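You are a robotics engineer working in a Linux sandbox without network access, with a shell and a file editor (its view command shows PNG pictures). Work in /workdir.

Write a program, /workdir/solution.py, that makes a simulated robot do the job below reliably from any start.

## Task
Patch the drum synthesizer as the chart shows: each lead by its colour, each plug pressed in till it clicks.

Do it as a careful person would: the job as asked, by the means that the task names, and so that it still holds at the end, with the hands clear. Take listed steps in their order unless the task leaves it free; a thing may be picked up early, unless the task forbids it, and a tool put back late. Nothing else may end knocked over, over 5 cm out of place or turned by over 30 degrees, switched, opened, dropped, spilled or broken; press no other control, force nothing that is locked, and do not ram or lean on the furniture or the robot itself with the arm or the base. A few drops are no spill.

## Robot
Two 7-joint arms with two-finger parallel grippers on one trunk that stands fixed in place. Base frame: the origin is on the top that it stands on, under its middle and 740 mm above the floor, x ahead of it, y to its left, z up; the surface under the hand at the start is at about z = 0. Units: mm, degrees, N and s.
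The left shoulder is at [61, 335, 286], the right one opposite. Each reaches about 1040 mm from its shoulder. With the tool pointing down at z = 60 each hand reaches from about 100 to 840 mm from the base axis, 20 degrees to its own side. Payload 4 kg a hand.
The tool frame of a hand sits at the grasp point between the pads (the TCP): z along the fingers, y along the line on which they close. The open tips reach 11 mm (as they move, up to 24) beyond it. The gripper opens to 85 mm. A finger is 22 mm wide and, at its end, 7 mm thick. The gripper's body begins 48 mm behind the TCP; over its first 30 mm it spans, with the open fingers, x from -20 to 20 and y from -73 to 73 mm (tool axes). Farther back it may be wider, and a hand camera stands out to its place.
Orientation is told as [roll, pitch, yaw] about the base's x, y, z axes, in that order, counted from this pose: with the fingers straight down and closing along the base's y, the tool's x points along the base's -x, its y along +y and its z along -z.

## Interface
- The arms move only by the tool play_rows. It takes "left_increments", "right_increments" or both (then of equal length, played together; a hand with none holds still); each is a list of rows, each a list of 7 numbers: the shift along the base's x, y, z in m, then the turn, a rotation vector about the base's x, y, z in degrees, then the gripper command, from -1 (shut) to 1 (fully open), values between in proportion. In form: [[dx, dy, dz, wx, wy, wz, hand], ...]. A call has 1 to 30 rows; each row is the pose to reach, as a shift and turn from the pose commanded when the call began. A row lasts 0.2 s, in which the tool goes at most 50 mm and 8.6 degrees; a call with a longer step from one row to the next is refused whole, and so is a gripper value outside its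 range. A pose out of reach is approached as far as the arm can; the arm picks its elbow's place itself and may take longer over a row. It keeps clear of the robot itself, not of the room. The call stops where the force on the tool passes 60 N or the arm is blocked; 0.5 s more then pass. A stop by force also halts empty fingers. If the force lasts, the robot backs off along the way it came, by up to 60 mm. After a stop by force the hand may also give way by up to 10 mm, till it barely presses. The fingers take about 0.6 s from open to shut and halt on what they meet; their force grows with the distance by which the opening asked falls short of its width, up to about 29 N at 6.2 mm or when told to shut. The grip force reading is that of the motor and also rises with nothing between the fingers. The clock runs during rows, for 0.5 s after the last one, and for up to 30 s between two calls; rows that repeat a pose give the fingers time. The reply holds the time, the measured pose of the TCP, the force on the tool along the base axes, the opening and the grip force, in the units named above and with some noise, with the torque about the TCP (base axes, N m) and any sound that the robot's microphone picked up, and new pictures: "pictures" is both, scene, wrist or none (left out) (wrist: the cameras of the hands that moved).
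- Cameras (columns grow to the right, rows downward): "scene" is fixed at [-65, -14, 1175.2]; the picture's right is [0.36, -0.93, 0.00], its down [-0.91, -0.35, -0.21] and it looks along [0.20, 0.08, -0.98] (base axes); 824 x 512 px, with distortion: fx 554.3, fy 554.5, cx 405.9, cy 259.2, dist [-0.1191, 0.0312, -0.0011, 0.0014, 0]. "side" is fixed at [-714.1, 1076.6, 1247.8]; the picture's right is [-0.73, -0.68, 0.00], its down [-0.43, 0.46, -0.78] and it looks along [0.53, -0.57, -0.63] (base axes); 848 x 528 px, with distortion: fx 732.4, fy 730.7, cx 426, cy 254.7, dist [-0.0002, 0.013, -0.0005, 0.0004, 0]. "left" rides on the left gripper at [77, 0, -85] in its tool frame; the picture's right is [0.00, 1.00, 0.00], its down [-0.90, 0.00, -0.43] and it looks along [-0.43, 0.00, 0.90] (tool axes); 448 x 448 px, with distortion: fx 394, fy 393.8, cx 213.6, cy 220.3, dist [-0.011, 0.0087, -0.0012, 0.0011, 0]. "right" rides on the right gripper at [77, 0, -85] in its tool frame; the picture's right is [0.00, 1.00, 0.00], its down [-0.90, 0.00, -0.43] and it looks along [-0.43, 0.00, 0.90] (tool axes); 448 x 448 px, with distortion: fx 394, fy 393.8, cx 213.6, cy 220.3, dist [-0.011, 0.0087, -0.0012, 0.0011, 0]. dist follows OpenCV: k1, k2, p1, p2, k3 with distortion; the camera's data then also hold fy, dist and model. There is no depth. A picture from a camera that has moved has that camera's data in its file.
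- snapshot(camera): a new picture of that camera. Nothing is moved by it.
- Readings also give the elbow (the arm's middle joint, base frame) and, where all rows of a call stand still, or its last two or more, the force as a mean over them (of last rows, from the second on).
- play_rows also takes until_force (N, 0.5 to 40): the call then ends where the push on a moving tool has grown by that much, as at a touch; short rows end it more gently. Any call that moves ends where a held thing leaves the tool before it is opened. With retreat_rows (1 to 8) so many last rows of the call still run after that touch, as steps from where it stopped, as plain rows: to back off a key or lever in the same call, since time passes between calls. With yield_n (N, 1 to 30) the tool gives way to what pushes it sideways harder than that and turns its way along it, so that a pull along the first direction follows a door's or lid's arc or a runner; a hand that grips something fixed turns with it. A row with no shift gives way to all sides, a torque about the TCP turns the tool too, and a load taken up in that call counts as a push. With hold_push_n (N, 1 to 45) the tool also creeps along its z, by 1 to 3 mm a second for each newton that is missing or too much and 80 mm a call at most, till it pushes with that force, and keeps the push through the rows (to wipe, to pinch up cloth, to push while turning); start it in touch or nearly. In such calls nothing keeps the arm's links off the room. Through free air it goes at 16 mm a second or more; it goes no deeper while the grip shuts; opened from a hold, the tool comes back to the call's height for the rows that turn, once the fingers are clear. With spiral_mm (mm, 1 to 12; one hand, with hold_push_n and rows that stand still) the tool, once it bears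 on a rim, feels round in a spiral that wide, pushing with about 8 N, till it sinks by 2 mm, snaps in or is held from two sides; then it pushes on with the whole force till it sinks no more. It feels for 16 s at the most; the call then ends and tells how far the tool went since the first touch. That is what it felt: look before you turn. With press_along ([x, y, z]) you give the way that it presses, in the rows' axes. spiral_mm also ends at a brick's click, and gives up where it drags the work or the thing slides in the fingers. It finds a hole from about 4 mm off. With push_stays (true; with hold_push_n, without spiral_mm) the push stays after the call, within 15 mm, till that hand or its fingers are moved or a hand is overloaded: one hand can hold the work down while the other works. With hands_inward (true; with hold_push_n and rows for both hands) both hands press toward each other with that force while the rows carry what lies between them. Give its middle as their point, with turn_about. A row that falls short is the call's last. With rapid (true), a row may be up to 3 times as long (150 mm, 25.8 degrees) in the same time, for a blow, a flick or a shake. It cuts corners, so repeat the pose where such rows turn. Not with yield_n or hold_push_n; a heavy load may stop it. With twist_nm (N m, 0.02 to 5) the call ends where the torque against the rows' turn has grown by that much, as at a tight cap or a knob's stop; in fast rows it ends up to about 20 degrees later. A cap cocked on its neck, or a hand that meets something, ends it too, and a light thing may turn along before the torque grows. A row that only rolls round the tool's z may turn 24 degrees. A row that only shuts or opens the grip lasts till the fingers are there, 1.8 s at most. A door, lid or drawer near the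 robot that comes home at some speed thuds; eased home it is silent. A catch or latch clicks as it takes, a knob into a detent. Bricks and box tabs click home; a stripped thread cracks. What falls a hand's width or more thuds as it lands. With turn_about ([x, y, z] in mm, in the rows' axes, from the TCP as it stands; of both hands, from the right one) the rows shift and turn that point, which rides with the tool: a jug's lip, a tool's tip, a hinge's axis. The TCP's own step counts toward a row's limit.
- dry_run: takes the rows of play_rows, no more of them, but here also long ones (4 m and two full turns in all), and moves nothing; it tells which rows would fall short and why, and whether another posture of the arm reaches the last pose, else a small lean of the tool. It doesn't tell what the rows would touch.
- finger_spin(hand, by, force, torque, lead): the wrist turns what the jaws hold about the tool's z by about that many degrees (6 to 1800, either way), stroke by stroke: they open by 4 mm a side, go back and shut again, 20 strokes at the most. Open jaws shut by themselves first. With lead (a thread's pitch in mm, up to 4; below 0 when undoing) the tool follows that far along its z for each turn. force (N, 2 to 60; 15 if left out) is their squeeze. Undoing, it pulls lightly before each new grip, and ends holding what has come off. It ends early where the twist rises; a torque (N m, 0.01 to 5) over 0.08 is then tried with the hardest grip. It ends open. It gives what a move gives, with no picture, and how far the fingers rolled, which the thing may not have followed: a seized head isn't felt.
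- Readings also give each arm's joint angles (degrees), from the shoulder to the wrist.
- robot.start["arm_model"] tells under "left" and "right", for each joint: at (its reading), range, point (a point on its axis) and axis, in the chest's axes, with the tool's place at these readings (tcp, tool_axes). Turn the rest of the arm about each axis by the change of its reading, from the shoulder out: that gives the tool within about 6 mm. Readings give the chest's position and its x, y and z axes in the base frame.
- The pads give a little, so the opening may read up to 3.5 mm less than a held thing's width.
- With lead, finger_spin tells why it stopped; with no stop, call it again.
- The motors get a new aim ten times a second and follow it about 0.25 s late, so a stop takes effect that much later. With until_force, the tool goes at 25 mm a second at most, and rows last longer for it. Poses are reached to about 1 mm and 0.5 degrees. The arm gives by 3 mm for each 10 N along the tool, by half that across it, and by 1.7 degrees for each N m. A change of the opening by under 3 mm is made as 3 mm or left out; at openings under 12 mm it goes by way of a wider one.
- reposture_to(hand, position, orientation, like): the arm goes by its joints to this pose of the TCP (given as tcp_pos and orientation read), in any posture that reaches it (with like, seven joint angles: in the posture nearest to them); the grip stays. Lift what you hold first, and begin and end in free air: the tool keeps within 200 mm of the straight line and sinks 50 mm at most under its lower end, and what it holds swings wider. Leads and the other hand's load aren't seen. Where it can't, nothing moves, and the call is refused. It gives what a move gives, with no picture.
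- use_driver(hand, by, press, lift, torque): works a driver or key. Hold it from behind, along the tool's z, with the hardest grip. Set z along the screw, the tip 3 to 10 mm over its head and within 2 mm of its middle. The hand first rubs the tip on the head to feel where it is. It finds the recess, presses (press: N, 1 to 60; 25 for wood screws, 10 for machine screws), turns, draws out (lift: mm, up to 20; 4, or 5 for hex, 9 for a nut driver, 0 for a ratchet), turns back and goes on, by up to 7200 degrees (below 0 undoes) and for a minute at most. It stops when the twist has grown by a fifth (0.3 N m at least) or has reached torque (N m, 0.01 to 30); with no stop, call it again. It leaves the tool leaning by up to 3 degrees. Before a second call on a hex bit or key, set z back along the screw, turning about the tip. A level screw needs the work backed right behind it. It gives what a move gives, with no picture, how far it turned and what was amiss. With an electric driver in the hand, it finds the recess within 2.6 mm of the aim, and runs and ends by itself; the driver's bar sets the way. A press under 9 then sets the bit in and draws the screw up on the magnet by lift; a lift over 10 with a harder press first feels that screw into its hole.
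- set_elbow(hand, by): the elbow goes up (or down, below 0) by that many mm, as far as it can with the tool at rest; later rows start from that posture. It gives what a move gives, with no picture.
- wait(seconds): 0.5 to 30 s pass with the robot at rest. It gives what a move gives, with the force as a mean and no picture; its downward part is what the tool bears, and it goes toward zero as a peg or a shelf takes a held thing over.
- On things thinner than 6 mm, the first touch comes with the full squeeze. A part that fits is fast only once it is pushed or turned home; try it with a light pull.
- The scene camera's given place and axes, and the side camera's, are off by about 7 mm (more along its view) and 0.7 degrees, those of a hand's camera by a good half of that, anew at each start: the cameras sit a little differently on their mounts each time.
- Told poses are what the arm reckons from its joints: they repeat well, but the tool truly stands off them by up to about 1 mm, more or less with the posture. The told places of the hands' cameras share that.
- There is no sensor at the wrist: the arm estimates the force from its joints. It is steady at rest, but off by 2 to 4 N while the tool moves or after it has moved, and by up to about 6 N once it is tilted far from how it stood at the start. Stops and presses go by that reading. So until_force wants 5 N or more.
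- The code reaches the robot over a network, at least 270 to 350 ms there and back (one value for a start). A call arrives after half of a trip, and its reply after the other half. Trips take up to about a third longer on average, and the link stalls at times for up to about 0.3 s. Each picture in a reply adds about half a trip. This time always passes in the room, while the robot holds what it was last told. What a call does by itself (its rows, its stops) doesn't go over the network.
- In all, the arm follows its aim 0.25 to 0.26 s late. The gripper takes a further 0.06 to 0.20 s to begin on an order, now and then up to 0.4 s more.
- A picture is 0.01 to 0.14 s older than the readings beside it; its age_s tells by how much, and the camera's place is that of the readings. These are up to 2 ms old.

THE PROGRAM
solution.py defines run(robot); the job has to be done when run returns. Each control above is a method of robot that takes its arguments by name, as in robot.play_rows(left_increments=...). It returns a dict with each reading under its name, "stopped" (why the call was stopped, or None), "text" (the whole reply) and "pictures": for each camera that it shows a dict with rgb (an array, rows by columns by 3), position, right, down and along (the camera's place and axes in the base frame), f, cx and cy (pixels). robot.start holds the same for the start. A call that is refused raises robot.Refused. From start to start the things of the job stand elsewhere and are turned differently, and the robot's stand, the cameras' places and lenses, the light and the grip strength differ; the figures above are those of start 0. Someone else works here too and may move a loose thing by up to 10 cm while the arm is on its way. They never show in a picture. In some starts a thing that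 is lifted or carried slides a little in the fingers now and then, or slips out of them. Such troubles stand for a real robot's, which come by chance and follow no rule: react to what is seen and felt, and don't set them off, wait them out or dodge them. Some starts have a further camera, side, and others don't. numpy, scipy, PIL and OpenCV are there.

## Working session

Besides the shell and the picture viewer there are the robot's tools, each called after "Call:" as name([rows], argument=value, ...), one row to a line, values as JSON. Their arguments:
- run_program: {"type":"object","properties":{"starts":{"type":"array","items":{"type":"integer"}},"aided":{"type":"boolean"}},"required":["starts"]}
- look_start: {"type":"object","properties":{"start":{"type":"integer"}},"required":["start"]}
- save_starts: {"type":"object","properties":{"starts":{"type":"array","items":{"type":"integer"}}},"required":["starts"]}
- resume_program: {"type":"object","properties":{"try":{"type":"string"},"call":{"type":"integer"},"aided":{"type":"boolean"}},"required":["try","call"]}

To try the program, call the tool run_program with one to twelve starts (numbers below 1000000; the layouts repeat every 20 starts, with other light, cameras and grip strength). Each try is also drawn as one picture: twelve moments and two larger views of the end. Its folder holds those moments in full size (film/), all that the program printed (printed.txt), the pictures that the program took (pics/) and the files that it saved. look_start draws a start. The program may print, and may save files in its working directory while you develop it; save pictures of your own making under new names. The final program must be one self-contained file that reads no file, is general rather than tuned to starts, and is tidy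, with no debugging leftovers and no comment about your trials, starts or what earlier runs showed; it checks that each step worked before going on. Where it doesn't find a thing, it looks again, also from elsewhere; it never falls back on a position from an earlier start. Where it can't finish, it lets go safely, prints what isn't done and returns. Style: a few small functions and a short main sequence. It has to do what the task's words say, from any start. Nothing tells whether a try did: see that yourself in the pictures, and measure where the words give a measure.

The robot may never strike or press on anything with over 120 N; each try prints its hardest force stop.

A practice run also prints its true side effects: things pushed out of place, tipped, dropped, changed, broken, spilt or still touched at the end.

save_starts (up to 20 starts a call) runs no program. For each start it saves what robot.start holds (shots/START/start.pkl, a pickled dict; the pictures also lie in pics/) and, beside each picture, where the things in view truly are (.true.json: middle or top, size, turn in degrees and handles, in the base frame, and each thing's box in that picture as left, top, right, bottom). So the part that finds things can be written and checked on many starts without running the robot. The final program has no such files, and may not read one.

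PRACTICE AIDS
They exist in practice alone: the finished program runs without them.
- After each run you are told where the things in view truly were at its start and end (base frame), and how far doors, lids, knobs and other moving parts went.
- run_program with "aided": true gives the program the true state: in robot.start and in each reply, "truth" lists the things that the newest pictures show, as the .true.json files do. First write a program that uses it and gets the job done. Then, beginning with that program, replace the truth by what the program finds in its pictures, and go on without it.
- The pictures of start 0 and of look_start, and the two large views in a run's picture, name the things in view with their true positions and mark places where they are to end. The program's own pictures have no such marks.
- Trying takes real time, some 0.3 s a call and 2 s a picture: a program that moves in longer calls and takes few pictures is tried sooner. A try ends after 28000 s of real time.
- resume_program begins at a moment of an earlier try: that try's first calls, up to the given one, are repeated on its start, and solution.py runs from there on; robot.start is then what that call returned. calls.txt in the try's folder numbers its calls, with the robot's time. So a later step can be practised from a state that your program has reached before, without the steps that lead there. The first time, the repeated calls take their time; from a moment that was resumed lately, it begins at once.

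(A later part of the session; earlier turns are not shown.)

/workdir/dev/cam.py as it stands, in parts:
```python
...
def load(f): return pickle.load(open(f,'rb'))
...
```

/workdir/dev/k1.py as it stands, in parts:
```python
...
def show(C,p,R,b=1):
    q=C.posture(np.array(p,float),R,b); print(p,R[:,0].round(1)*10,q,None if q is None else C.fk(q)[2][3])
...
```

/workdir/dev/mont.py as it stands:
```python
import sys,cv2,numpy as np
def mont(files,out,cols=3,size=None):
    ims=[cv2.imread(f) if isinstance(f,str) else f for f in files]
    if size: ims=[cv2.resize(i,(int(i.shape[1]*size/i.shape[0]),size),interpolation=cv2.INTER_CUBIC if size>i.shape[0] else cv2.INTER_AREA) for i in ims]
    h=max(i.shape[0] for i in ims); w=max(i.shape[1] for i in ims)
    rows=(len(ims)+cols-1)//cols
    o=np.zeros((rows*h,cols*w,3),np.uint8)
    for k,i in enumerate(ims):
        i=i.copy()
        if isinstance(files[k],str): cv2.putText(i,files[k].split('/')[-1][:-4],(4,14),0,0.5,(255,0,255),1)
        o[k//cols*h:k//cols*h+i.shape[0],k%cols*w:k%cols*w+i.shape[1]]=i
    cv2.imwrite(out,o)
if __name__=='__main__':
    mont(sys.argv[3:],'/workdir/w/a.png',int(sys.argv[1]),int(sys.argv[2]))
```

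```bash
cd /workdir && mkdir -p src
cat > src/a_geo.py <<'E'
"""Patch the drum synthesizer as its chart shows.

The plugs lie flat but go in upright, so each is turned between the hands: the left hand
picks it up by its pin, the right hand takes it by its body and presses it in.
Lengths are in mm and angles in degrees, in the base frame unless said otherwise.
"""
import cv2
import numpy as np
from scipy import ndimage
from scipy.optimize import least_squares
from scipy.spatial.transform import Rotation

X, Y, Z = np.eye(3)
TOOL_DOWN = np.diag([-1.0, 1.0, -1.0])
FINGERTIP = 24.0                                # beyond the TCP, with the fingers nearly shut
PIN, BODY, PLUG_RADIUS = 14.0, 26.0, 6.0
PITCH, ROW_GAP, PANEL_Z = 54.0, 48.0, 50.0
MODULES = ("STEPS", "FILTER", "CLOCK", "ECHO", "DRUM", "AMP")
JACKS = np.array([[ROW_GAP * (0.5 - row), PITCH * (2.5 - module), 0]       # IN, OUT, IN, OUT, ...
                  for module in range(6) for row in (0, 1)])


class Trouble(Exception):
    """A step did not work; the message says which."""


# ---------------------------------------------------------------- geometry

def unit(v):
    return np.asarray(v, float) / np.linalg.norm(v)


def turn(axis, angle):
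    return Rotation.from_rotvec(angle * np.asarray(axis), degrees=True).as_matrix()


def rotvec(R):
    return Rotation.from_matrix(R).as_rotvec(degrees=True)


def heading(angle):
    return turn(Z, angle) @ X


def tool_axes(z, x):
    z = unit(z)
    x = unit(x - z * np.dot(x, z))
    return np.column_stack([x, np.cross(z, x), z])


def downward(side, lean=0):
    """Tool axes with the fingers down and the camera toward side; lean tips the fingers that way."""
    R = tool_axes(-Z, side)
    return R @ turn(Y, lean)


def grid(centre, half, step):
    t = np.arange(-half, half + step / 2, step)
    a, b = np.meshgrid(t, t, indexing="ij")
    return np.stack([a, b, 0 * a], -1) + centre


E
cat > src/b_arm.py <<'E'
# ---------------------------------------------------------------- arms and their cameras

class View:
    """A picture of a hand's camera, with the pose of the tool and the camera's mount on it."""

    def __init__(self, picture, tcp, R, mount):
        self.picture, self.rgb, self.tcp, self.R = picture, picture["rgb"], tcp, R
        axes = turn(Y, -25.46) @ np.column_stack([Y, -X, Z])
        self.origin = tcp + R @ ([77, 0, -85] + axes @ mount[:3])
        self.axes = R @ axes @ turn(mount[3:], 1)
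        self.lens = np.array([[picture["f"], 0, picture["cx"]], [0, picture["fy"], picture["cy"]], [0, 0, 1]])
        self.dist = np.asarray(picture["dist"], float)

    def project(self, points):
        k1, k2, p1, p2, k3 = self.dist
        c = (points - self.origin) @ self.axes
        x, y = (np.clip(c[..., i] / np.maximum(c[..., 2], 1e-3), -1, 1) for i in (0, 1))
        r = x * x + y * y
        k = 1 + r * (k1 + r * (k2 + r * k3))
        bent = np.stack([x * k + 2 * p1 * x * y + p2 * (r + 2 * x * x),
                         y * k + 2 * p2 * x * y + p1 * (r + 2 * y * y)], -1)
        return bent * np.diag(self.lens)[:2] + self.lens[:2, 2]

    def on_plane(self, pixels, point, normal=Z):
        flat = cv2.undistortPoints(np.reshape(pixels, (-1, 1, 2)).astype(float), self.lens, self.dist)[:, 0]
        rays = np.c_[flat, np.ones(len(flat))] @ self.axes.T
        return self.origin + rays * ((point - self.origin) @ normal / (rays @ normal))[:, None]

    def sample(self, points, image=None):
        """The picture (or an image made of it) at a 2D array of points; zero outside it."""
        pixels = self.project(points).astype(np.float32)
        return cv2.remap(self.rgb if image is None else image, pixels, None, cv2.INTER_LINEAR)


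class Chain:
    """Kinematics of one arm."""

    def __init__(self, start, hand):
        model, chest = start["arm_model"][hand], np.array(start["chest position"])
        self.at, self.axis = np.array(model["at"]), np.array([unit(a) for a in model["axis"]])
        self.point, self.tcp = model["point"] + chest, model["tcp"] + chest
        self.R = Rotation.from_matrix(np.transpose(model["tool_axes"])).as_matrix()
        self.low, self.high = np.transpose(model["range"])
        self.side = np.sign(self.point[0][1])

    def forward(self, q):
        R, shift, points, axes = np.eye(3), np.zeros(3), [], []
        turns = Rotation.from_rotvec(self.axis * (q - self.at)[:, None], degrees=True).as_matrix()
        for axis, point, T in zip(self.axis, self.point, turns):
            points.append(R @ point + shift)
            axes.append(R @ axis)
            shift, R = shift + R @ (point - T @ point), R @ T
        return R @ self.tcp + shift, R @ self.R, np.array(points), np.array(axes)

    def posture(self, p, R):
        """Joint angles for a pose, with the elbow up and out; None if it is out of reach."""
        wrist = p - 310 * R[:, 2] - self.point[1]
        q = np.array([-self.side * np.degrees(np.arctan2(wrist[1], wrist[0])) - 15, 40, -30, 100, 20, 60, 0])
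        for i in range(50):
            tcp, now, points, axes = self.forward(q)
            error = np.r_[(p - tcp) / 300, np.radians(rotvec(R @ now.T))]
            J = np.vstack([np.cross(axes, tcp - points).T / 300, axes.T])
            wish = np.zeros(7)
            if i < 40:
                wish[:3] = np.cross(axes[:3], points[3] - points[:3]) @ [0.35, 0.35 * self.side, 1] / 1000
            step = wish + J.T @ np.linalg.solve(J @ J.T + 1e-3 * np.eye(6), error - J @ wish)
            q = q + np.degrees(step * min(1, 0.4 / np.abs(step).max()))
            q[::2] = (q[::2] + 180) % 360 - 180
            q[1::2] = np.clip(q[1::2], self.low[1::2] + 3, self.high[1::2] - 3)
        return q if np.linalg.norm(error) < 3e-3 and np.abs(q).max() < 168 else None


class Arm:
    """One arm. Both arms share the dict of the newest readings."""

    def __init__(self, robot, hand, readings):
        self.robot, self.hand, self.readings = robot, hand, readings
        self.chain = Chain(robot.start, hand)
        self.opening = self.width
        self.mount = np.zeros(6)

    @property
    def p(self):
        return np.array(self.readings[self.hand + "_tcp_pos"])

    @property
    def R(self):
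        angles = self.readings[self.hand + "_orientation"]
        return Rotation.from_euler("xyz", angles, degrees=True).as_matrix() @ TOOL_DOWN

    @property
    def width(self):
        return self.readings[self.hand + "_grip_width"]

    def rows(self, shift, rotation, fractions):
        grip = float(np.clip(self.opening / 42.5 - 1, -1, 1))
        return {self.hand + "_increments": [[*map(float, f * np.r_[shift / 1000, rotation]), grip] for f in fractions]}

    def play(self, shift=np.zeros(3), fractions=(1, 1), **options):
        self.readings.update(self.robot.play_rows(**self.rows(shift, np.zeros(3), fractions), **options))
        return self.readings

    def grip(self, opening):
        self.opening = opening
        self.play(fractions=(1, 1, 1, 1))

    def look(self):
        return View(self.play(pictures="wrist")["pictures"][self.hand], self.p, self.R, self.mount)

    def move(self, p, R=None, pace=35):
        move_together({self: (p, self.R if R is None else R)}, pace)

    def travel(self, p, R):
        """Go to a pose by the joints, ending in a posture that leaves room to work."""
        q = self.chain.posture(np.asarray(p, float), R)
        if q is None:
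            raise Trouble(f"the {self.hand} arm cannot reach {np.round(p)}")
        angles = Rotation.from_matrix(R @ TOOL_DOWN).as_euler("xyz", degrees=True)
        self.readings.update(self.robot.reposture_to(hand=self.hand, position=[*map(float, p)],
                                                     orientation=angles.tolist(), like=q.tolist()))


def move_together(goals, pace=35):
    """Move arms on straight lines to their (position, axes), at about pace mm a row."""
    steps = {arm: (p - arm.p, rotvec(R @ arm.R.T)) for arm, (p, R) in goals.items()}
    count = max(max(np.linalg.norm(shift) / pace, np.linalg.norm(rotation) / 5.5) for shift, rotation in steps.values())
    count = int(np.clip(np.ceil(count), 1, 29))
    u = np.r_[np.arange(1, count + 1) / count, 1]
    rows = {}
    for arm, step in steps.items():
        rows.update(arm.rows(*step, u - 0.35 * np.sin(2 * np.pi * u) / (2 * np.pi)))
    arm.readings.update(arm.robot.play_rows(**rows))
    for arm, (p, R) in goals.items():
        if np.linalg.norm(arm.p - p) > 6 or np.linalg.norm(rotvec(R @ arm.R.T)) > 4:
            raise Trouble(f"the {arm.hand} arm fell short: {arm.readings['stopped']}")


def calibrate(arm, views):
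    """Find how the camera sits on the hand, from the outline of the open fingers."""
    image = np.max([view.rgb.mean(2) for view in views], 0).astype(np.float32)
    y, points, tangents = arm.width / 2, [], []
    for side in (-1, 1):
        for a, b, n in (((6, y, 11), (-6, y, 11), 10), ((-11, y, 4), (-11, y, -14), 10),
                        ((10, y + 4.5, 9.1), (10, y + 1.5, 9.1), 4)):
            line = np.linspace(a, b, n) * [1, side, 1]
            points += list(line)
            tangents += [side * unit(line[1] - line[0])] * n
    points, mount = np.array(points), np.zeros(6)

    def seen(mount, points):
        return View(views[0].picture, np.zeros(3), np.eye(3), mount).project(points)

    for reach in (30, 10, 5):
        along = seen(mount, points + tangents) - seen(mount, points)
        outward = along[:, ::-1] * [-1, 1] / np.linalg.norm(along, axis=1, keepdims=True)
        scan = seen(mount, points)[:, None] + np.arange(-reach, reach, 0.25)[:, None] * outward[:, None]
        profile = cv2.remap(image, scan.astype(np.float32), None, cv2.INTER_LINEAR, borderMode=cv2.BORDER_REPLICATE)
        edges = scan[np.arange(len(scan)), ndimage.gaussian_filter1d(profile, 4, order=1).argmax(1)]
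        mount = least_squares(lambda m: np.r_[((seen(m, points) - edges) * outward).sum(1), m / [8, 8, 16, .8, .8, .8]],
                              mount, loss="soft_l1", f_scale=0.5).x
    arm.mount = mount


E
cat > src/c_synth.py <<'E'
# ---------------------------------------------------------------- seeing the synthesizer

class Panel:
    """Where the jacks are: the middle of their grid and its turn."""

    def __init__(self, centre, yaw):
        self.centre, self.yaw, self.R = np.array([centre[0], centre[1], PANEL_Z]), yaw, turn(Z, yaw)
        self.jacks = self.centre + JACKS @ self.R.T


def find_stripes(view, near):
    """A rough Panel, from the light, dark and teal stripes of the modules."""
    points = grid([near[0], near[1], PANEL_Z], 360, 4.0)
    image = view.sample(points, cv2.GaussianBlur(view.rgb, (0, 0), 1.5)).astype(np.float32)
    log, seen = np.log(image + 12), image.sum(2) > 0
    features = np.dstack([log.mean(2), 3 * (log[..., 1] - log[..., 0])])
    features = (features - np.median(features[seen], 0)) * seen[..., None]
    stripes = np.array([[.4, -.2], [-.7, -.2], [.4, -.2], [-.5, 1.5], [.4, -.2], [-.7, -.2]], np.float32)
    found = []
    for yaw in range(-50, 51, 2):
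        u, v, _ = np.moveaxis(grid(0, 200, 4.0) @ turn(Z, yaw), -1, 0)
        module = np.floor(3 - v / PITCH).astype(int)
        pattern = stripes[module % 6] * ((module >= 0) & (module < 6) & (u > -48) & (u < 100))[..., None]
        score = cv2.matchTemplate(features, pattern, cv2.TM_CCORR) / (pattern ** 2).sum()
        found.append((score.max(), yaw, *points[50:-50, 50:-50].reshape(-1, 3)[score.argmax()]))
    _, yaw, *centre = max(found)
    return Panel(centre, yaw)


def find_holes(view, centre, half):
    """Places and strengths of dark discs with a brighter ring all round, at the panel's height."""
    points = grid(centre, half, 0.5)
    seen = cv2.erode(view.sample(points, np.ones(view.rgb.shape[:2], np.uint8)), np.ones((21, 21)))
    log = cv2.GaussianBlur(np.log(view.sample(points, view.rgb.mean(2).astype(np.float32)) + 15), (0, 0), 0.8)
    outer, inner = (np.array([ndimage.shift(log, r * heading(a)[:2], order=1) for a in range(0, 360, 45)])
                    for r in (5.4, 2.2))
    strength = seen * (outer.min(0) - np.maximum(log, inner.mean(0)))
    smooth = cv2.GaussianBlur(outer.mean(0) - inner.mean(0), (0, 0), 1.0)
    holes = []
    for i, j in np.argwhere((strength > 0.06) & (strength == cv2.dilate(strength, np.ones((11, 11)))))  :
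        patch = (slice(i - 2, i + 3), slice(j - 2, j + 3))
        weight = np.maximum(smooth[patch] - 0.7 * smooth[patch].max(), 1e-6)
        holes.append([*np.average(points[patch].reshape(-1, 3), 0, weight.ravel()), strength[i, j]])
    return np.reshape(holes, (-1, 4))


def fit_panel(view, rough, shift=30, swing=5):
    """The Panel near a rough one that most holes agree with, and the jacks seen as holes."""
    holes, best = find_holes(view, rough.centre, 180), (0, [], [])
    for yaw in rough.yaw + np.arange(-swing, swing + 0.1, 0.7):
        offsets = holes[None, :, :3] - Panel(rough.centre, yaw).jacks[:, None]
        jack, hole = np.nonzero(np.linalg.norm(offsets, axis=2) < shift)
        offsets = offsets[jack, hole]
        votes = np.maximum(0, 1 - ((offsets[:, None] - offsets) ** 2).sum(2) / 9) * (0.3 + np.minimum(holes[hole, 3], 0.5))
        for vote in votes:
            if vote.sum() > best[0]:
                best = (vote.sum(), jack[vote > 0], hole[vote > 0])
    _, jack, hole = best
    if len(jack) < 2:
        return rough, []
    fit = least_squares(lambda v: (Panel(v, v[2]).jacks[jack] - holes[hole, :3]).ravel(),
                        [*rough.centre[:2], rough.yaw], loss="soft_l1", f_scale=0.5).x
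    return Panel(fit, fit[2]), list(jack)


E
cat > dev/log.py <<'E'

# ---- practice-only logging wrapper
import pickle as _pk, traceback as _tb, sys as _sys
_LOG = open('log.txt', 'w', buffering=1)
def log(*a):
    print(*[np.round(x, 1).tolist() if isinstance(x, np.ndarray) else round(x, 2) if isinstance(x, float) else x for x in a], file=_LOG)
class _Proxy:
    def __init__(s, r): s._r = r; s.start = r.start; s.Refused = r.Refused; s.n = 0
    def __getattr__(s, name):
        def call(**kw):
            f = _sys._getframe(1); chain = []
            while f and f.f_code.co_name not in ('run', '<module>'):
                chain.append(f.f_code.co_name); f = f.f_back
            chain = [c for c in chain[::-1] if c not in ('play', 'move_together')]
            try: rep = getattr(s._r, name)(**kw)
            except Exception as e:
                log('REFUSED', '/'.join(chain), name, str(e)[:300]); raise
            s.n += 1
            if name == 'dry_run': return rep
            hands = [h for h in ('left', 'right') if h + '_increments' in kw or kw.get('hand') == h]
            known = ('t', 'left', 'right', 'chest', 'truth')
            extra = [l for l in rep['text'].split('\n') if l and not l.startswith(known)]
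            log(s.n, 't%.0f' % rep.get('t', -1), '/'.join(chain[-3:]), *['%s p%s F%s w%s q%s' % (h[0], rep[h + '_tcp_pos'], np.round(rep[h + '_contact_force']).astype(int).tolist(), rep[h + '_grip_width'], np.round(rep[h + '_joint angles']).astype(int).tolist()) for h in hands], *extra)
            return rep
        return call
_look = Arm.look
def _logged_look(s):
    v = _look(s); n = s.robot.n
    _pk.dump((v.picture, v.tcp, v.R, s.mount, s.width, s.readings.get('truth')), open('v%03d.pkl' % n, 'wb'))
    cv2.imwrite('v%03d.png' % n, v.rgb[:, :, ::-1]); return v
Arm.look = _logged_look
_run = run
def run(robot):
    try: _run(_Proxy(robot))
    except Exception: log(_tb.format_exc()); print('EXC', _tb.format_exc()[-300:])
E
cat > dev/e5.py <<'E'
def truth_plugs(arm, colour):
    return [(np.array(t['middle'],float) if 'middle' in t else None, t) for t in arm.readings['truth'] if t['name']==colour+' patch plug']
def side(robot,name):
    pic=robot.snapshot(camera='scene')['pictures']['scene']; cv2.imwrite('s_'+name+'.png',pic['rgb'][:,:,::-1])
def run(robot):
    readings=dict(robot.start); A,B=Arm(robot,'left',readings),Arm(robot,'right',readings)
    for arm in (A,B):
        vs=[arm.look()]; arm.move(arm.p*[1,1,0]+400*Z); vs.append(arm.look())
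        arm.travel([360,430*arm.chain.side,330],downward(X)); vs.append(arm.look()); calibrate(arm,vs); log(arm.mount)
    B.travel([290,50,330],downward(X)); v=B.look(); panel,seen=fit_panel(v,find_stripes(v,[220,60])); log(panel.centre,panel.yaw,seen)
    B.travel([400,-420,330],downward(X))
    A.grip(24); A.travel([340,-170,300],downward(-Y)); A.look()
    log(readings['truth'])
E
cat > dev/build.sh <<'E'
#!/bin/bash
# usage: build.sh [final | extra files]
cd /workdir
if [ "$1" = final ]; then cat src/*.py > solution.py; else cat src/*.py "$@" dev/log.py > solution.py; fi
python3 -m py_compile solution.py
E
chmod +x dev/build.sh; python3 - <<'E'
import json
print(json.dumps(json.load(open('/workdir/shots/1/pics/000_scene.true.json')))[:700])
E
cat src/a_geo.py src/b_arm.py src/c_synth.py > /tmp/l.py; python3 - <<'E'
exec(open('/tmp/l.py').read())
import pickle
print(np.round(turn(Y, -25.46) @ np.column_stack([Y, -X, Z]),3).T, np.round(downward(X,20),2))
E
```

```text
{"time_s": 0.0, "things": [{"name": "yellow patch lead", "centre": [323.0, -310.0, 3.0], "corners": [[306.0, -374.0, 2.0], [340.0, -375.0, 2.0], [343.0, -230.0, 6.0], [303.0, -230.0, 6.0]], "top_z": 6.0, "box": [268, 398, 380, 459]}, {"name": "yellow patch plug", "centre": [303.0, -207.0, 6.0], "size": [12.0, 12.0, 50.0], "yaw": 9.0, "tilt": 90, "foot_top_z": [0.0, 12.0], "box": [359, 388, 389, 403]}, {"name": "yellow patch plug", "centre": [343.0, -207.0, 6.0], "size": [12.0, 12.0, 50.0], "yaw": 2.0, "tilt": 90, "foot_top_z": [0.0, 12.0], "box": [378, 399, 408, 415]}, {"name": "red patch lead", "centre": [187.0, -309.0, 3.0], "corners": [[169.0, -374.0, 2.0], [205.0, -374.0, 2.0], [207.0, -
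[[ 0.     1.     0.   ]
 [-0.903  0.    -0.43 ]
 [-0.43   0.     0.903]] [[ 0.94  0.    0.34]
 [ 0.   -1.    0.  ]
 [ 0.34  0.   -0.94]]
```

```bash
cd /workdir && cat > dev/e5.py <<'E'
def truth_plugs(arm, colour):
    return [(np.array(t['centre'],float), heading(t['yaw']+90)) for t in arm.readings['truth'] if t['name']==colour+' patch plug']
def side(robot,name):
    pic=robot.snapshot(camera='scene')['pictures']['scene']; cv2.imwrite('s_'+name+'.png',pic['rgb'][:,:,::-1])
def pin_pick(A,c,d):
    R=downward(-d); p=c+23.5*d
    A.move(p*[1,1,0]+70*Z,R); A.look()
    A.move(p*[1,1,0]+25*Z,R,pace=12); A.grip(0)
    A.move(p*[1,1,0]+70*Z,R,pace=15); A.look()
D=turn(Y,-30)@-Z; N=turn(Y,-30)@X
def present(P): return P+12.5*D-19*-Y, tool_axes(-Y,-D)
RB=tool_axes(turn(Y,12)@D,N)
def take(A,B,P):
    pb=P-5*D-24*RB[:,2]
    B.opening=30
    B.move(pb-70*RB[:,2]+40*N,RB); B.move(pb-30*RB[:,2]+30*N,RB); B.move(pb,RB,pace=12); B.look()
    B.grip(0); A.grip(24); A.move(A.p+45*Y); A.look(); B.look()
TIP=np.array([3.95,0,42.6])
def insert(robot,B,jack,name):
    R=downward(X,-12)
    B.move(jack+150*Z-R@TIP,R); B.look()
    B.move(jack+40*Z-R@TIP,R); B.look()
    B.move(jack+5*Z-R@TIP,R,pace=10); B.look()
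    side(robot,name+'a')
    B.play(-8*Z,np.linspace(0.1,1,10),until_force=5); log('tip',B.p+B.R@TIP-jack); B.look()
    B.play(fractions=[1]*10,hold_push_n=20,press_along=[0,0,-1],spiral_mm=3); log('tip',B.p+B.R@TIP-jack); B.look()
    B.play(fractions=[1]*15,hold_push_n=45,press_along=[0,0,-1]); log('tip',B.p+B.R@TIP-jack); B.look()
    B.grip(26); B.look()
    B.move(B.p+40*Z+15*X,pace=12); B.look(); B.move(B.p+100*Z+40*X); B.look(); side(robot,name+'b')
def run(robot):
    readings=dict(robot.start); A,B=Arm(robot,'left',readings),Arm(robot,'right',readings)
    for arm in (A,B):
        vs=[arm.look()]; arm.move(arm.p*[1,1,0]+400*Z); vs.append(arm.look())
        arm.travel([360,430*arm.chain.side,330],downward(X)); vs.append(arm.look()); calibrate(arm,vs); log(arm.mount)
    B.travel([290,50,330],downward(X)); v=B.look(); panel,seen=fit_panel(v,find_stripes(v,[220,60])); log(panel.centre,panel.yaw,seen)
    B.travel([420,-400,450],downward(X))
    A.grip(24); A.travel([340,-170,300],downward(-Y)); A.look()
    pin_pick(A,*truth_plugs(A,'yellow')[0])
    A.move(A.p*[1,1,0]+400*Z)
    P=np.array([380,-50,400.]); A.move(*present(P)); A.look(); side(robot,'1')
    take(A,B,P); side(robot,'2')
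    A.move([350,150,350],downward(-Y))
    B.move([420,-130,340],downward(X,-12)); side(robot,'3')
    B.move([420,-350,140]); side(robot,'4')
    A.move([375,-130,200]); A.look()
    L=truth_plugs(A,'yellow'); log(L); c,d=min(L,key=lambda t:t[0][2])
    pin_pick(A,c,d)
    move_together({A:(A.p*[1,1,0]+330*Z,A.R),B:(B.p*[1,1,0]+330*Z,B.R)})
    j1,j2=panel.jacks[5],panel.jacks[0]
    P=np.array([340,j1[1]+130,330.])
    move_together({A:present(P),B:(j1*[1,1,0]+350*Z,B.R)}); side(robot,'5')
    P[2]=220; move_together({A:present(P),B:(j1*[1,1,0]+240*Z,B.R)}); A.look()
    insert(robot,B,j1,'6')
    B.move(B.p*[1,1,0]+330*Z); take(A,B,P); side(robot,'7')
    A.move([360,450,330],downward(-Y))
    insert(robot,B,j2,'8')
    B.move([400,-200,330]); side(robot,'9')
E
dev/build.sh dev/e5.py
```

```text
(no output)
```

Call:
run_program(starts=[1], aided=true)

```text
start 1: the program ran to its end; ended at 108 s after 44 calls; force stops 0; side effects: dc yellow a is still touched; dc yellow is still touched; picture: runs/007_start1/film.png
truly, at the start (base frame, mm): yellow patch lead middle [323.0, -310.0, 3.0]; yellow patch plug middle [303.0, -207.0, 6.0], turned 9.0 degrees; yellow patch plug middle [343.0, -207.0, 6.0], turned 2.0 degrees; red patch lead middle [187.0, -309.0, 3.0]; red patch plug middle [167.0, -206.0, 6.0], turned 8.0 degrees; red patch plug middle [207.0, -206.0, 6.0], turned 2.0 degrees; blue patch lead middle [243.0, 447.0, 3.0]; blue patch plug middle [267.0, 345.0, 6.0], turned -171.0 degrees; blue patch plug middle [227.0, 343.0, 6.0], turned -176.0 degrees; green patch lead middle [157.0, 453.0, 3.0]; green patch plug middle [185.0, 353.0, 6.0], turned -168.0 degrees; green patch plug middle [146.0, 349.0, 6.0], turned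 -173.0 degrees; orange patch lead middle [255.0, -310.0, 3.0]; orange patch plug middle [235.0, -207.0, 6.0], turned 8.0 degrees; orange patch plug middle [275.0, -207.0, 6.0], turned 2.0 degrees; patch chart middle [510.0, 294.0, 133.0], turned -89.0 degrees
truly, at the end (base frame, mm): yellow patch lead middle [390.0, -377.0, 72.0]; yellow patch plug middle [426.0, -360.0, 127.0], turned -94.0 degrees; yellow patch plug middle [417.0, -266.0, 6.0], turned 177.0 degrees; red patch lead middle [187.0, -309.0, 3.0]; red patch plug middle [167.0, -206.0, 6.0], turned 8.0 degrees; red patch plug middle [207.0, -206.0, 6.0], turned 2.0 degrees; blue patch lead middle [243.0, 447.0, 3.0]; blue patch plug middle [267.0, 345.0, 6.0], turned -171.0 degrees; blue patch plug middle [227.0, 343.0, 6.0], turned -176.0 degrees; green patch lead middle [157.0, 453.0, 3.0]; green patch plug middle [185.0, 353.0, 6.0], turned -168.0 degrees; green patch plug middle [146.0, 349.0, 6.0], turned -173.0 degrees; orange patch lead middle [255.0, -310.0, 3.0]; orange patch plug middle [235.0, -207.0, 6.0], turned 166.0 degrees; orange patch plug middle [275.0, -207.0, 6.0], turned 7.0 degrees; grey brush tray middle [515.0, -365.0, 11.0], turned -90.0 degrees
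EXC _together({self: (p, self.R if R is None else R)}, pace)
    ~~~~~~~~~~~~~^^^^^^^^^^^^^^^^^^^^^^^^^^^^^^^^^^^^^^^^^^^^^^^
  File "solution.py", line 197, in move_together
    raise Trouble(f"the {arm.hand} arm fell short: {arm.readings['stopped']}")
<run_path>.Trouble: the left arm fell short: None
```

```bash
cd /workdir && grep -v '^ ' runs/007_start1/log.txt | cut -c1-220 | tail -42; cd runs/007_start1; python3 ../../dev/mont.py 2 400 s_*.png
```

```text
9 t26 travel r p[360.1, -430.1, 329.8] F[0, 0, 0] w85.2 q[-61, 3, -44, 100, 2, 78, 16]
10 t27 _logged_look/look r p[360.0, -430.2, 329.9] F[0, 0, 0] w85.2 q[-61, 3, -44, 100, 2, 78, 16]
[-2.3, 0.7, -3.4, 0.2, -0.2, 0.3]
11 t32 travel r p[290.0, 50.0, 330.0] F[0, -1, 0] w85.2 q[30, 24, -44, 79, 17, 84, -74]
12 t34 _logged_look/look r p[289.9, 50.0, 330.0] F[0, -1, 0] w85.2 q[30, 24, -44, 79, 17, 84, -74]
[204.9, 37.3, 50.0] 14.66 [np.int64(0), np.int64(1), np.int64(2), np.int64(3), np.int64(4), np.int64(5), np.int64(6), np.int64(7), np.int64(8), np.int64(9), np.int64(10), np.int64(11)]
13 t39 travel r p[419.7, -400.2, 449.9] F[1, 1, 1] w85.2 q[-53, 14, -57, 70, 12, 101, -1]
14 t41 grip l p[359.8, 429.5, 330.1] F[1, 0, 1] w23.7 q[-56, 3, -39, 100, 2, 78, 17]
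15 t47 travel l p[340.0, -169.7, 300.1] F[0, 1, 0] w23.7 q[46, 42, -34, 53, 22, 90, 17]
16 t48 _logged_look/look l p[340.2, -169.5, 300.3] F[0, 1, 0] w23.7 q[46, 42, -34, 53, 22, 90, 17]
17 t51 pin_pick/move l p[298.8, -184.7, 69.3] F[-2, 0, 2] w23.7 q[51, 52, -27, 77, 25, 58, -2]
18 t52 pin_pick/_logged_look/look l p[299.1, -184.7, 69.7] F[-2, 0, 2] w23.7 q[51, 52, -27, 77, 25, 58, -2]
19 t54 pin_pick/move l p[299.4, -183.2, 24.3] F[-2, 0, 1] w23.7 q[51, 55, -25, 79, 27, 52, -3]
20 t56 pin_pick/grip l p[299.5, -183.3, 24.5] F[-2, 0, 1] w3.2 q[51, 55, -25, 79, 27, 51, -3]
21 t58 pin_pick/move l p[299.3, -183.9, 70.6] F[0, 1, 1] w3.2 q[51, 52, -27, 78, 25, 57, -1]
22 t59 pin_pick/_logged_look/look l p[299.2, -183.9, 70.4] F[0, 1, 1] w3.2 q[51, 52, -27, 78, 25, 57, -1]
23 t62 move l p[298.9, -183.6, 399.9] F[-1, 1, 1] w3.2 q[57, 42, -28, 31, 19, 110, 9]
24 t67 move l p[386.4, -31.0, 389.4] F[-1, 2, 2] w3.2 q[-38, 77, -99, 125, -8, 2, 112]
25 t69 _logged_look/look l p[386.2, -31.2, 389.3] F[-1, 2, 2] w3.2 q[-38, 77, -99, 125, -8, 2, 112]
26 t-1 side
27 t73 take/move r p[383.4, -50.0, 513.6] F[-1, 0, 0] w29.6 q[10, 17, -64, 60, 33, 104, -61]
28 t74 take/move r p[386.4, -50.1, 470.6] F[0, -1, 0] w29.6 q[5, 15, -64, 70, 30, 95, -62]
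29 t76 take/move r p[370.1, -50.1, 427.1] F[-1, 1, 1] w29.6 q[1, 13, -66, 80, 28, 87, -65]
30 t77 take/_logged_look/look r p[370.1, -49.9, 427.2] F[-1, 1, 1] w29.6 q[1, 13, -66, 80, 28, 87, -65]
31 t79 take/grip r p[370.1, -50.0, 427.2] F[-1, 1, 1] w12.0 q[1, 13, -66, 80, 28, 87, -65]
32 t81 take/grip l p[386.3, -31.1, 389.3] F[-1, 2, 2] w24.1 q[-38, 77, -99, 125, -8, 2, 112]
33 t83 take/move l p[386.4, 13.7, 389.1] F[-2, 2, 1] w24.1 q[-46, 78, -100, 126, -7, 9, 112]
34 t84 take/_logged_look/look l p[386.4, 13.7, 389.1] F[-2, 2, 1] w24.1 q[-46, 78, -100, 126, -7, 9, 112]
35 t86 take/_logged_look/look r p[370.1, -50.0, 427.1] F[-1, 1, 1] w12.0 q[1, 13, -66, 80, 28, 87, -65]
36 t-1 side
37 t91 move l p[350.4, 150.0, 350.3] F[0, 0, 1] w24.1 q[-26, 13, -70, 93, 12, 83, 45]
38 t93 move r p[419.8, -130.2, 340.4] F[0, -1, -1] w12.0 q[-9, 34, -63, 73, 20, 98, -50]
39 t-1 side
40 t97 move r p[420.2, -349.5, 139.7] F[1, -1, 1] w12.0 q[-40, 42, -58, 104, 34, 68, -32]
41 t-1 side
42 t100 move l p[375.0, -129.8, 199.6] F[0, 1, -1] w24.1 q[32, 47, -49, 70, 35, 77, 10]
43 t102 _logged_look/look l p[374.9, -129.6, 199.9] F[0, 1, -1] w24.1 q[32, 47, -49, 70, 35, 77, 10]
[(array([ 415., -349.,  122.]), array([1., 0., 0.])), (array([ 416., -266.,    7.]), array([-0.05233596, -0.99862953,  0.        ]))]
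44 t108 pin_pick/move l p[413.9, -290.6, 99.8] F[-24, 25, -6] w24.1 q[58, 64, -9, 38, 10, 73, -145]
Traceback (most recent call last):
<run_path>.Trouble: the left arm fell short: None
```

View /workdir/w/a.png

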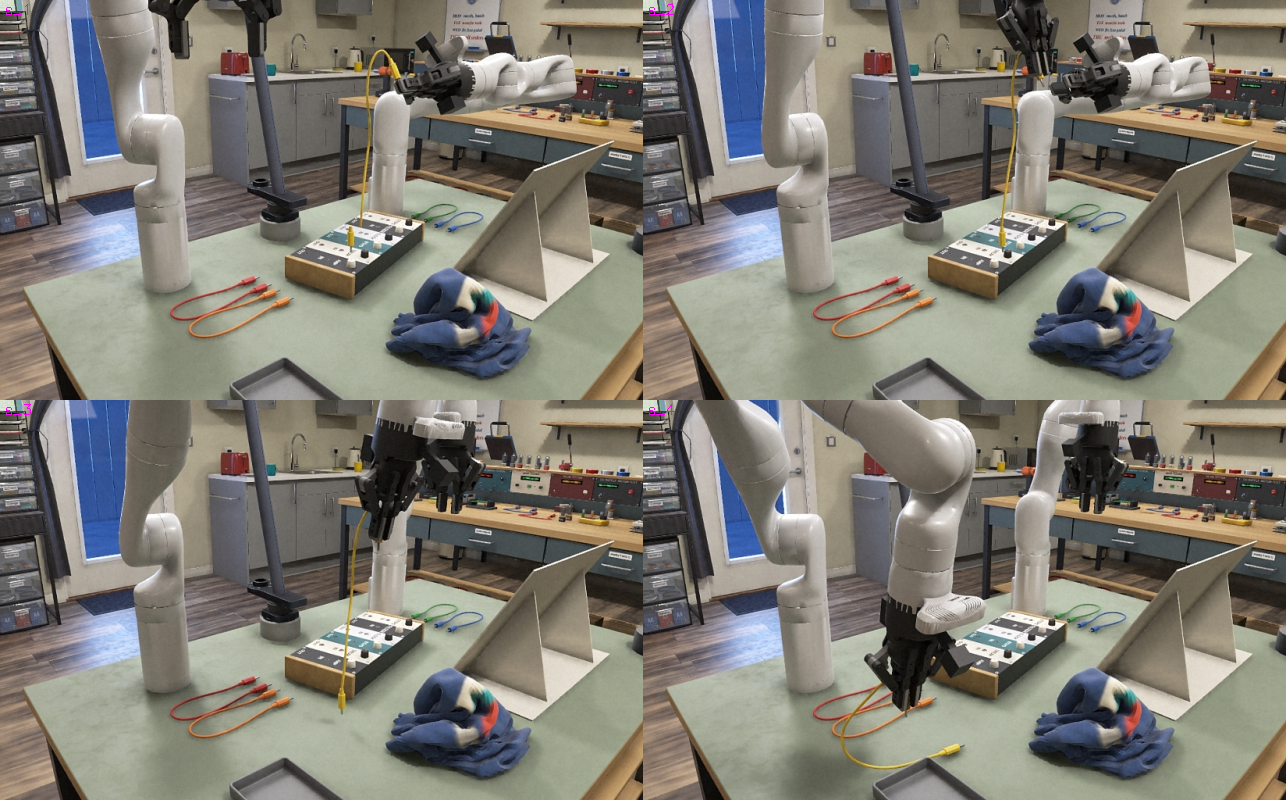

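```bash
cd /workdir
python3 - <<'E'
s=open('dev/e5.py').read()
a=s.index("    A.move(A.p*[1,1,0]+400*Z)"); b=s.index("    j1,j2=")
s=s[:a]+'''    A.move(A.p*[1,1,0]+400*Z)
    P=np.array([380,-80,520.]); A.move(*present(P)); A.look()
    take(A,B,P); side(robot,'2')
    A.move(A.p+60*Y); A.opening=50
    A.move([320,10,200],tool_axes(-Y,Z))
    for k in range(12):
        A.look(); log([c for c,d in truth_plugs(A,'yellow')])
        if k in (5,8): robot.wait(seconds=10)
    L=[]
    for k in range(4):
        A.look(); L.append(min(truth_plugs(A,'yellow'),key=lambda t:t[0][2])[0])
    c=np.mean(L,0); p=c-24*Z+15*Y
    A.opening=30
    A.move(p+40*Y); A.look(); A.move(p,pace=10); A.look(); side(robot,'3'); A.grip(0); A.look()
'''+s[b:]
s=s.replace("    P=np.array([340,j1[1]+130,330.])\n","    P=np.array([340,j1[1]+130,330.]); move_together({A:(A.p+130*Z,A.R),B:(B.p-[0,100,150],B.R)})\n")
s=s.replace("350*Z,B.R)","350*Z,downward(X,-12))").replace("12.5*D-19*-Y","12.5*D+17*Y")
open('dev/e5.py','w').write(s)
E
dev/build.sh dev/e5.py
```

```text
(no output)
```

Call:
run_program(starts=[1], aided=true)

```text
start 1: the program ran to its end; ended at 76 s after 26 calls; force stops 0; side effects: dc yellow a is still touched; picture: runs/008_start1/film.png
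truly, at the start (base frame, mm): yellow patch lead middle [323.0, -310.0, 3.0]; yellow patch plug middle [303.0, -207.0, 6.0], turned 9.0 degrees; yellow patch plug middle [343.0, -207.0, 6.0], turned 2.0 degrees; red patch lead middle [187.0, -309.0, 3.0]; red patch plug middle [167.0, -206.0, 6.0], turned 8.0 degrees; red patch plug middle [207.0, -206.0, 6.0], turned 2.0 degrees; blue patch lead middle [243.0, 447.0, 3.0]; blue patch plug middle [267.0, 345.0, 6.0], turned -171.0 degrees; blue patch plug middle [227.0, 343.0, 6.0], turned -176.0 degrees; green patch lead middle [157.0, 453.0, 3.0]; green patch plug middle [185.0, 353.0, 6.0], turned -168.0 degrees; green patch plug middle [146.0, 349.0, 6.0], turned -173.0 degrees; orange patch lead middle [255.0, -310.0, 3.0]; orange patch plug middle [235.0, -207.0, 6.0], turned 8.0 degrees; orange patch plug middle [275.0, -207.0, 6.0], turned 2.0 degrees; patch chart middle [510.0, 294.0, 133.0], turned -89.0 degrees
truly, at the end (base frame, mm): yellow patch lead middle [340.0, -98.0, 423.0]; yellow patch plug middle [375.0, -82.0, 529.0], turned -88.0 degrees; yellow patch plug middle [346.0, -112.0, 237.0], turned 10.0 degrees; red patch lead middle [187.0, -309.0, 3.0]; red patch plug middle [167.0, -206.0, 6.0], turned 8.0 degrees; red patch plug middle [207.0, -206.0, 6.0], turned 2.0 degrees; blue patch lead middle [243.0, 447.0, 3.0]; blue patch plug middle [267.0, 345.0, 6.0], turned -171.0 degrees; blue patch plug middle [227.0, 343.0, 6.0], turned -176.0 degrees; green patch lead middle [157.0, 453.0, 3.0]; green patch plug middle [185.0, 353.0, 6.0], turned -168.0 degrees; green patch plug middle [146.0, 349.0, 6.0], turned -173.0 degrees; orange patch lead middle [255.0, -310.0, 3.0]; orange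 patch plug middle [235.0, -207.0, 6.0], turned 168.0 degrees; orange patch plug middle [275.0, -207.0, 6.0], turned 2.0 degrees
EXC together({self: (p, self.R if R is None else R)}, pace)
    ~~~~~~~~~~~~~^^^^^^^^^^^^^^^^^^^^^^^^^^^^^^^^^^^^^^^^^^^^^^^
  File "solution.py", line 197, in move_together
    raise Trouble(f"the {arm.hand} arm fell short: {arm.readings['stopped']}")
<run_path>.Trouble: the right arm fell short: None
```

```bash
cd /workdir && grep -v '^ ' runs/008_start1/log.txt | sed 's/_logged_look\///; s/array//g' | cut -c1-260 | tail -n +37 | grep -v 'look l' ; cd runs/008_start1; python3 ../../dev/mont.py 3 330 s_*.png
```

```text
[ WARN:0@0.009] global loadsave.cpp:275 findDecoder imread_('s_*.png'): can't open/read file: check file path/integrity
Traceback (most recent call last):
  File "/workdir/runs/008_start1/../../dev/mont.py", line 14, in <module>
    mont(sys.argv[3:],'/workdir/w/a.png',int(sys.argv[1]),int(sys.argv[2]))
    ~~~~^^^^^^^^^^^^^^^^^^^^^^^^^^^^^^^^^^^^^^^^^^^^^^^^^^^^^^^^^^^^^^^^^^^
  File "/workdir/runs/008_start1/../../dev/mont.py", line 4, in mont
    if size: ims=[cv2.resize(i,(int(i.shape[1]*size/i.shape[0]),size),interpolation=cv2.INTER_CUBIC if size>i.shape[0] else cv2.INTER_AREA) for i in ims]
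                                    ^^^^^^^
AttributeError: 'NoneType' object has no attribute 'shape'
```

View /workdir/w/a.png

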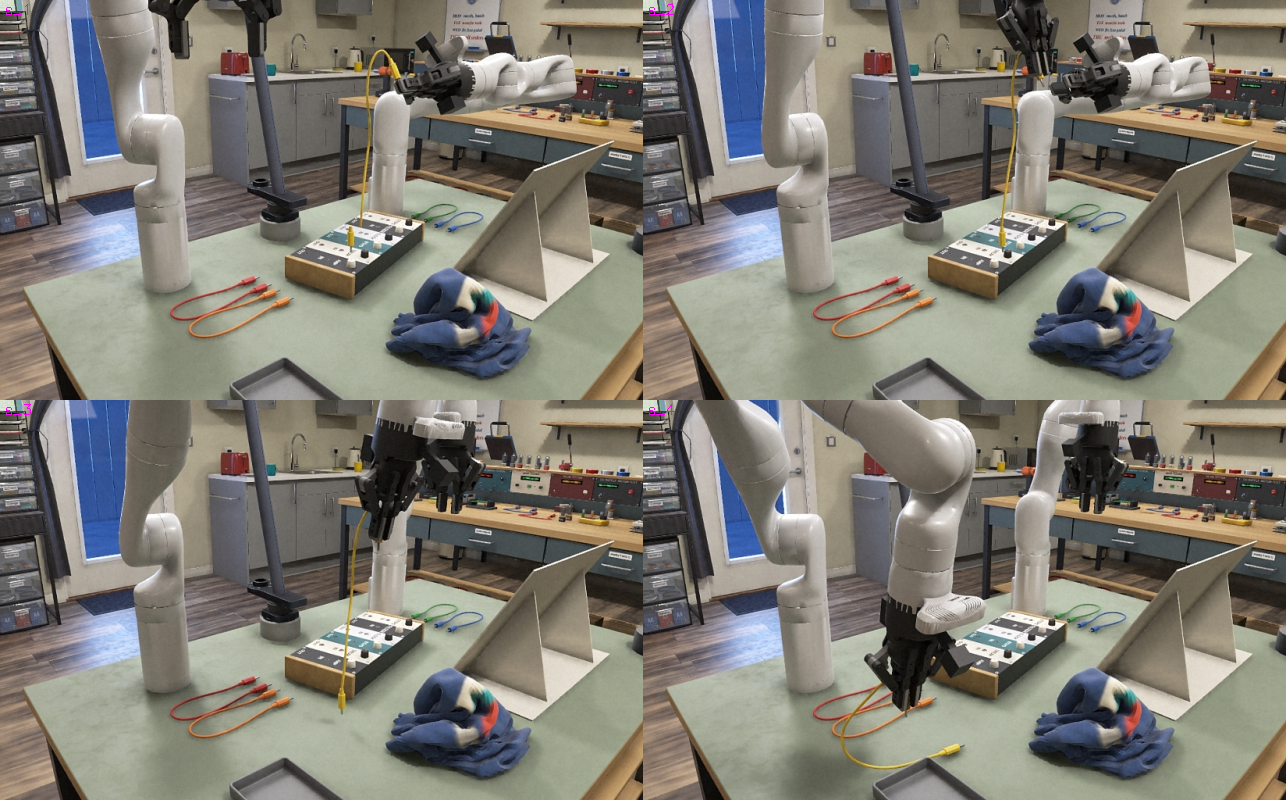

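```bash
cd /workdir && grep -v '^ ' runs/008_start1/log.txt | sed 's/_logged_look\///; s/array//g' | cut -c1-400 | tail -n 6
```

```text
24 t68 move l p[387.0, -63.1, 508.9] F[-2, 3, 2] w3.2 q[-37, 59, -104, 114, -44, 10, 130]
25 t69 look l p[386.8, -63.1, 508.9] F[-2, 3, 2] w3.2 q[-37, 58, -104, 114, -44, 10, 130]
26 t76 take/move r p[385.3, -115.4, 613.0] F[0, 0, 2] w29.6 q[71, 12, 50, 38, -3, 117, -25]
Traceback (most recent call last):
<run_path>.Trouble: the right arm fell short: None
```

```bash
cd /workdir && cat > dev/lib.py <<'E'
import glob,pickle,json,sys
for _f in sorted(glob.glob('/workdir/src/*.py')): exec(open(_f).read())
np.set_printoptions(precision=1,suppress=True,linewidth=170)
def load_view(f):
    t=pickle.load(open(f,'rb')); v=View(*t[:4]); v.width=t[4]; v.truth=t[5]; return v
def start(s): return pickle.load(open(f'/workdir/shots/{s}/start.pkl','rb'))
E
python3 - <<'E'
exec(open('/workdir/dev/lib.py').read())
C=Chain(start(1),'right')
for p in ([400,-80,510],[450,-50,510],[450,0,480],[420,0,430],[380,-50,430],[383,-50,513],[440,-250,450],[500,-250,400]):
    print(p,[(l,None if (q:=C.posture(np.array(p,float),downward(X,l))) is None else q.round().astype(int).tolist()) for l in (18,30,45)])
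for s in range(20):
    T={}
    for f in glob.glob(f'/workdir/shots/{s}/pics/*.true.json'):
        for t in json.load(open(f))['things']:
            if 'plug' in t['name']: T[tuple(t['centre'])]=t
    print(s,sorted((t['name'][0],int(t['centre'][0]),int(t['centre'][1])) for t in T.values() if t['name'][0] in 'rg'))
E
```

```text
[400, -80, 510] [(18, [0, 15, -66, 63, 31, 101, -56]), (30, [17, 2, -38, 75, 25, 85, -53]), (45, [51, -5, -11, 90, 40, 74, -67])]
[450, -50, 510] [(18, [14, 22, -55, 52, 36, 103, -54]), (30, [6, 16, -64, 66, 42, 92, -61]), (45, [17, 4, -45, 83, 43, 73, -66])]
[450, 0, 480] [(18, [24, 25, -48, 52, 36, 100, -58]), (30, [20, 20, -53, 66, 44, 90, -66]), (45, [21, 14, -53, 82, 55, 79, -78])]
[420, 0, 430] [(18, [19, 22, -52, 68, 34, 91, -65]), (30, [20, 16, -52, 79, 41, 81, -73]), (45, [28, 11, -46, 92, 53, 73, -86])]
[380, -50, 430] [(18, [7, 12, -56, 79, 26, 86, -61]), (30, [25, 3, -36, 89, 29, 75, -65]), (45, [46, -1, -23, 101, 45, 68, -83])]
[383, -50, 513] [(18, [10, 16, -63, 60, 33, 103, -61]), (30, [17, 6, -48, 72, 31, 90, -60]), (45, [44, -1, -24, 87, 42, 78, -71])]
[440, -250, 450] [(18, [-12, -2, -26, 85, 4, 79, -14]), (30, [25, -10, 5, 97, 12, 65, -23]), (45, [50, -20, 14, 112, 36, 53, -48])]
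[500, -250, 400] [(18, [-38, 13, -64, 85, 19, 73, -27]), (30, [-13, -2, -28, 98, 8, 54, -17]), (45, [17, -9, -2, 114, 24, 34, -34])]
0 [('g', 145, 345), ('g', 185, 346), ('r', 164, -200), ('r', 204, -199)]
1 [('g', 146, 349), ('g', 185, 353), ('r', 167, -206), ('r', 207, -206)]
2 [('g', 145, 438), ('g', 184, 442), ('r', 162, -105), ('r', 202, -109)]
3 [('g', 144, 369), ('g', 183, 361), ('r', 160, -214), ('r', 197, -200)]
4 [('r', 164, -255), ('r', 204, -253)]
5 [('g', 95, 422), ('g', 132, 405), ('r', 112, -99), ('r', 152, -102)]
6 [('g', 158, 431), ('g', 198, 432), ('r', 163, -115), ('r', 202, -116)]
7 [('g', 158, 314), ('g', 196, 325), ('r', 167, -206), ('r', 207, -206)]
8 [('g', 145, 331), ('g', 184, 339), ('r', 166, -208), ('r', 206, -208)]
9 [('g', 153, 373), ('g', 192, 384), ('r', 160, -141), ('r', 200, -145)]
10 [('g', 143, 326), ('g', 181, 313), ('r', 167, -206), ('r', 207, -206)]
11 [('g', 145, 345), ('g', 185, 348), ('r', 164, -214), ('r', 203, -210)]
12 [('g', 163, 373), ('g', 202, 373), ('r', 164, -167), ('r', 204, -161)]
13 [('g', 141, 358), ('g', 181, 358), ('r', 162, -191), ('r', 202, -196)]
14 [('g', 141, 358), ('g', 181, 358), ('r', 167, -206), ('r', 207, -206)]
15 [('g', 141, 360), ('g', 181, 356), ('r', 165, -216), ('r', 205, -216)]
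16 [('g', 153, 320), ('g', 192, 312), ('r', 167, -206), ('r', 207, -206)]
17 [('g', 144, 317), ('g', 183, 325), ('r', 165, -204), ('r', 205, -203)]
18 [('g', 164, 335), ('g', 203, 334), ('r', 161, -200), ('r', 201, -201)]
19 [('g', 146, 386), ('g', 184, 396), ('r', 163, -153), ('r', 203, -151)]
```

```bash
cd /workdir && python3 - <<'E'
s=open('dev/e5.py').read()
s=s.replace("P=np.array([380,-80,520.])","P=np.array([430,0,400.])").replace("B.travel([420,-400,450],downward(X))","B.travel([540,-380,450],downward(X))")
s=s.replace("A.move(A.p+60*Y); A.opening=50","B.move([440,0,510]); A.move(A.p+60*Y); A.opening=50").replace("A.move([320,10,200]","A.move([380,90,200]")
s=s.replace("    take(A,B,P); side(robot,'2')","    B.move([500,-150,480],RB); take(A,B,P); side(robot,'2')")
open('dev/e5.py','w').write(s)
E
dev/build.sh dev/e5.py
cat > dev/show.sh <<'E'
#!/bin/bash
# show.sh rundir from to
grep -v '^ ' /workdir/runs/$1/log.txt | sed 's/_logged_look\///; s/array//g; s/np.int64//g; s/, /,/g' | cut -c1-${4:-300} | sed -n "${2:-1},${3:-\$}p"
E
chmod +x dev/show.sh
```

```text
(no output)
```

Call:
run_program(starts=[1], aided=true)

```text
start 1: the program ran to its end; ended at 187 s after 85 calls; force stops 0; side effects: dc yellow b is still touched; picture: runs/009_start1/film.png
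truly, at the start (base frame, mm): yellow patch lead middle [323.0, -310.0, 3.0]; yellow patch plug middle [303.0, -207.0, 6.0], turned 9.0 degrees; yellow patch plug middle [343.0, -207.0, 6.0], turned 2.0 degrees; red patch lead middle [187.0, -309.0, 3.0]; red patch plug middle [167.0, -206.0, 6.0], turned 8.0 degrees; red patch plug middle [207.0, -206.0, 6.0], turned 2.0 degrees; blue patch lead middle [243.0, 447.0, 3.0]; blue patch plug middle [267.0, 345.0, 6.0], turned -171.0 degrees; blue patch plug middle [227.0, 343.0, 6.0], turned -176.0 degrees; green patch lead middle [157.0, 453.0, 3.0]; green patch plug middle [185.0, 353.0, 6.0], turned -168.0 degrees; green patch plug middle [146.0, 349.0, 6.0], turned -173.0 degrees; orange patch lead middle [255.0, -310.0, 3.0]; orange patch plug middle [235.0, -207.0, 6.0], turned 8.0 degrees; orange patch plug middle [275.0, -207.0, 6.0], turned 2.0 degrees; patch chart middle [510.0, 294.0, 133.0], turned -89.0 degrees
truly, at the end (base frame, mm): yellow patch lead middle [225.0, 133.0, 172.0]; yellow patch plug middle [174.0, 59.0, 61.0], turned -90.0 degrees; yellow patch plug middle [335.0, 189.0, 230.0], turned 9.0 degrees; red patch lead middle [187.0, -309.0, 3.0]; red patch plug middle [167.0, -206.0, 6.0], turned 8.0 degrees; red patch plug middle [207.0, -206.0, 6.0], turned 2.0 degrees; blue patch lead middle [243.0, 447.0, 3.0]; blue patch plug middle [267.0, 345.0, 6.0], turned -171.0 degrees; blue patch plug middle [227.0, 343.0, 6.0], turned -176.0 degrees; green patch lead middle [157.0, 453.0, 3.0]; green patch plug middle [185.0, 353.0, 6.0], turned -168.0 degrees; green patch plug middle [146.0, 349.0, 6.0], turned -173.0 degrees; orange patch lead middle [255.0, -310.0, 3.0]; orange patch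 plug middle [235.0, -207.0, 6.0], turned 169.0 degrees; orange patch plug middle [274.0, -207.0, 6.0], turned 3.0 degrees; drum synthesizer middle [230.0, 45.0, 32.0], turned -75.0 degrees
EXC together({self: (p, self.R if R is None else R)}, pace)
    ~~~~~~~~~~~~~^^^^^^^^^^^^^^^^^^^^^^^^^^^^^^^^^^^^^^^^^^^^^^^
  File "solution.py", line 197, in move_together
    raise Trouble(f"the {arm.hand} arm fell short: {arm.readings['stopped']}")
<run_path>.Trouble: the right arm fell short: None
```

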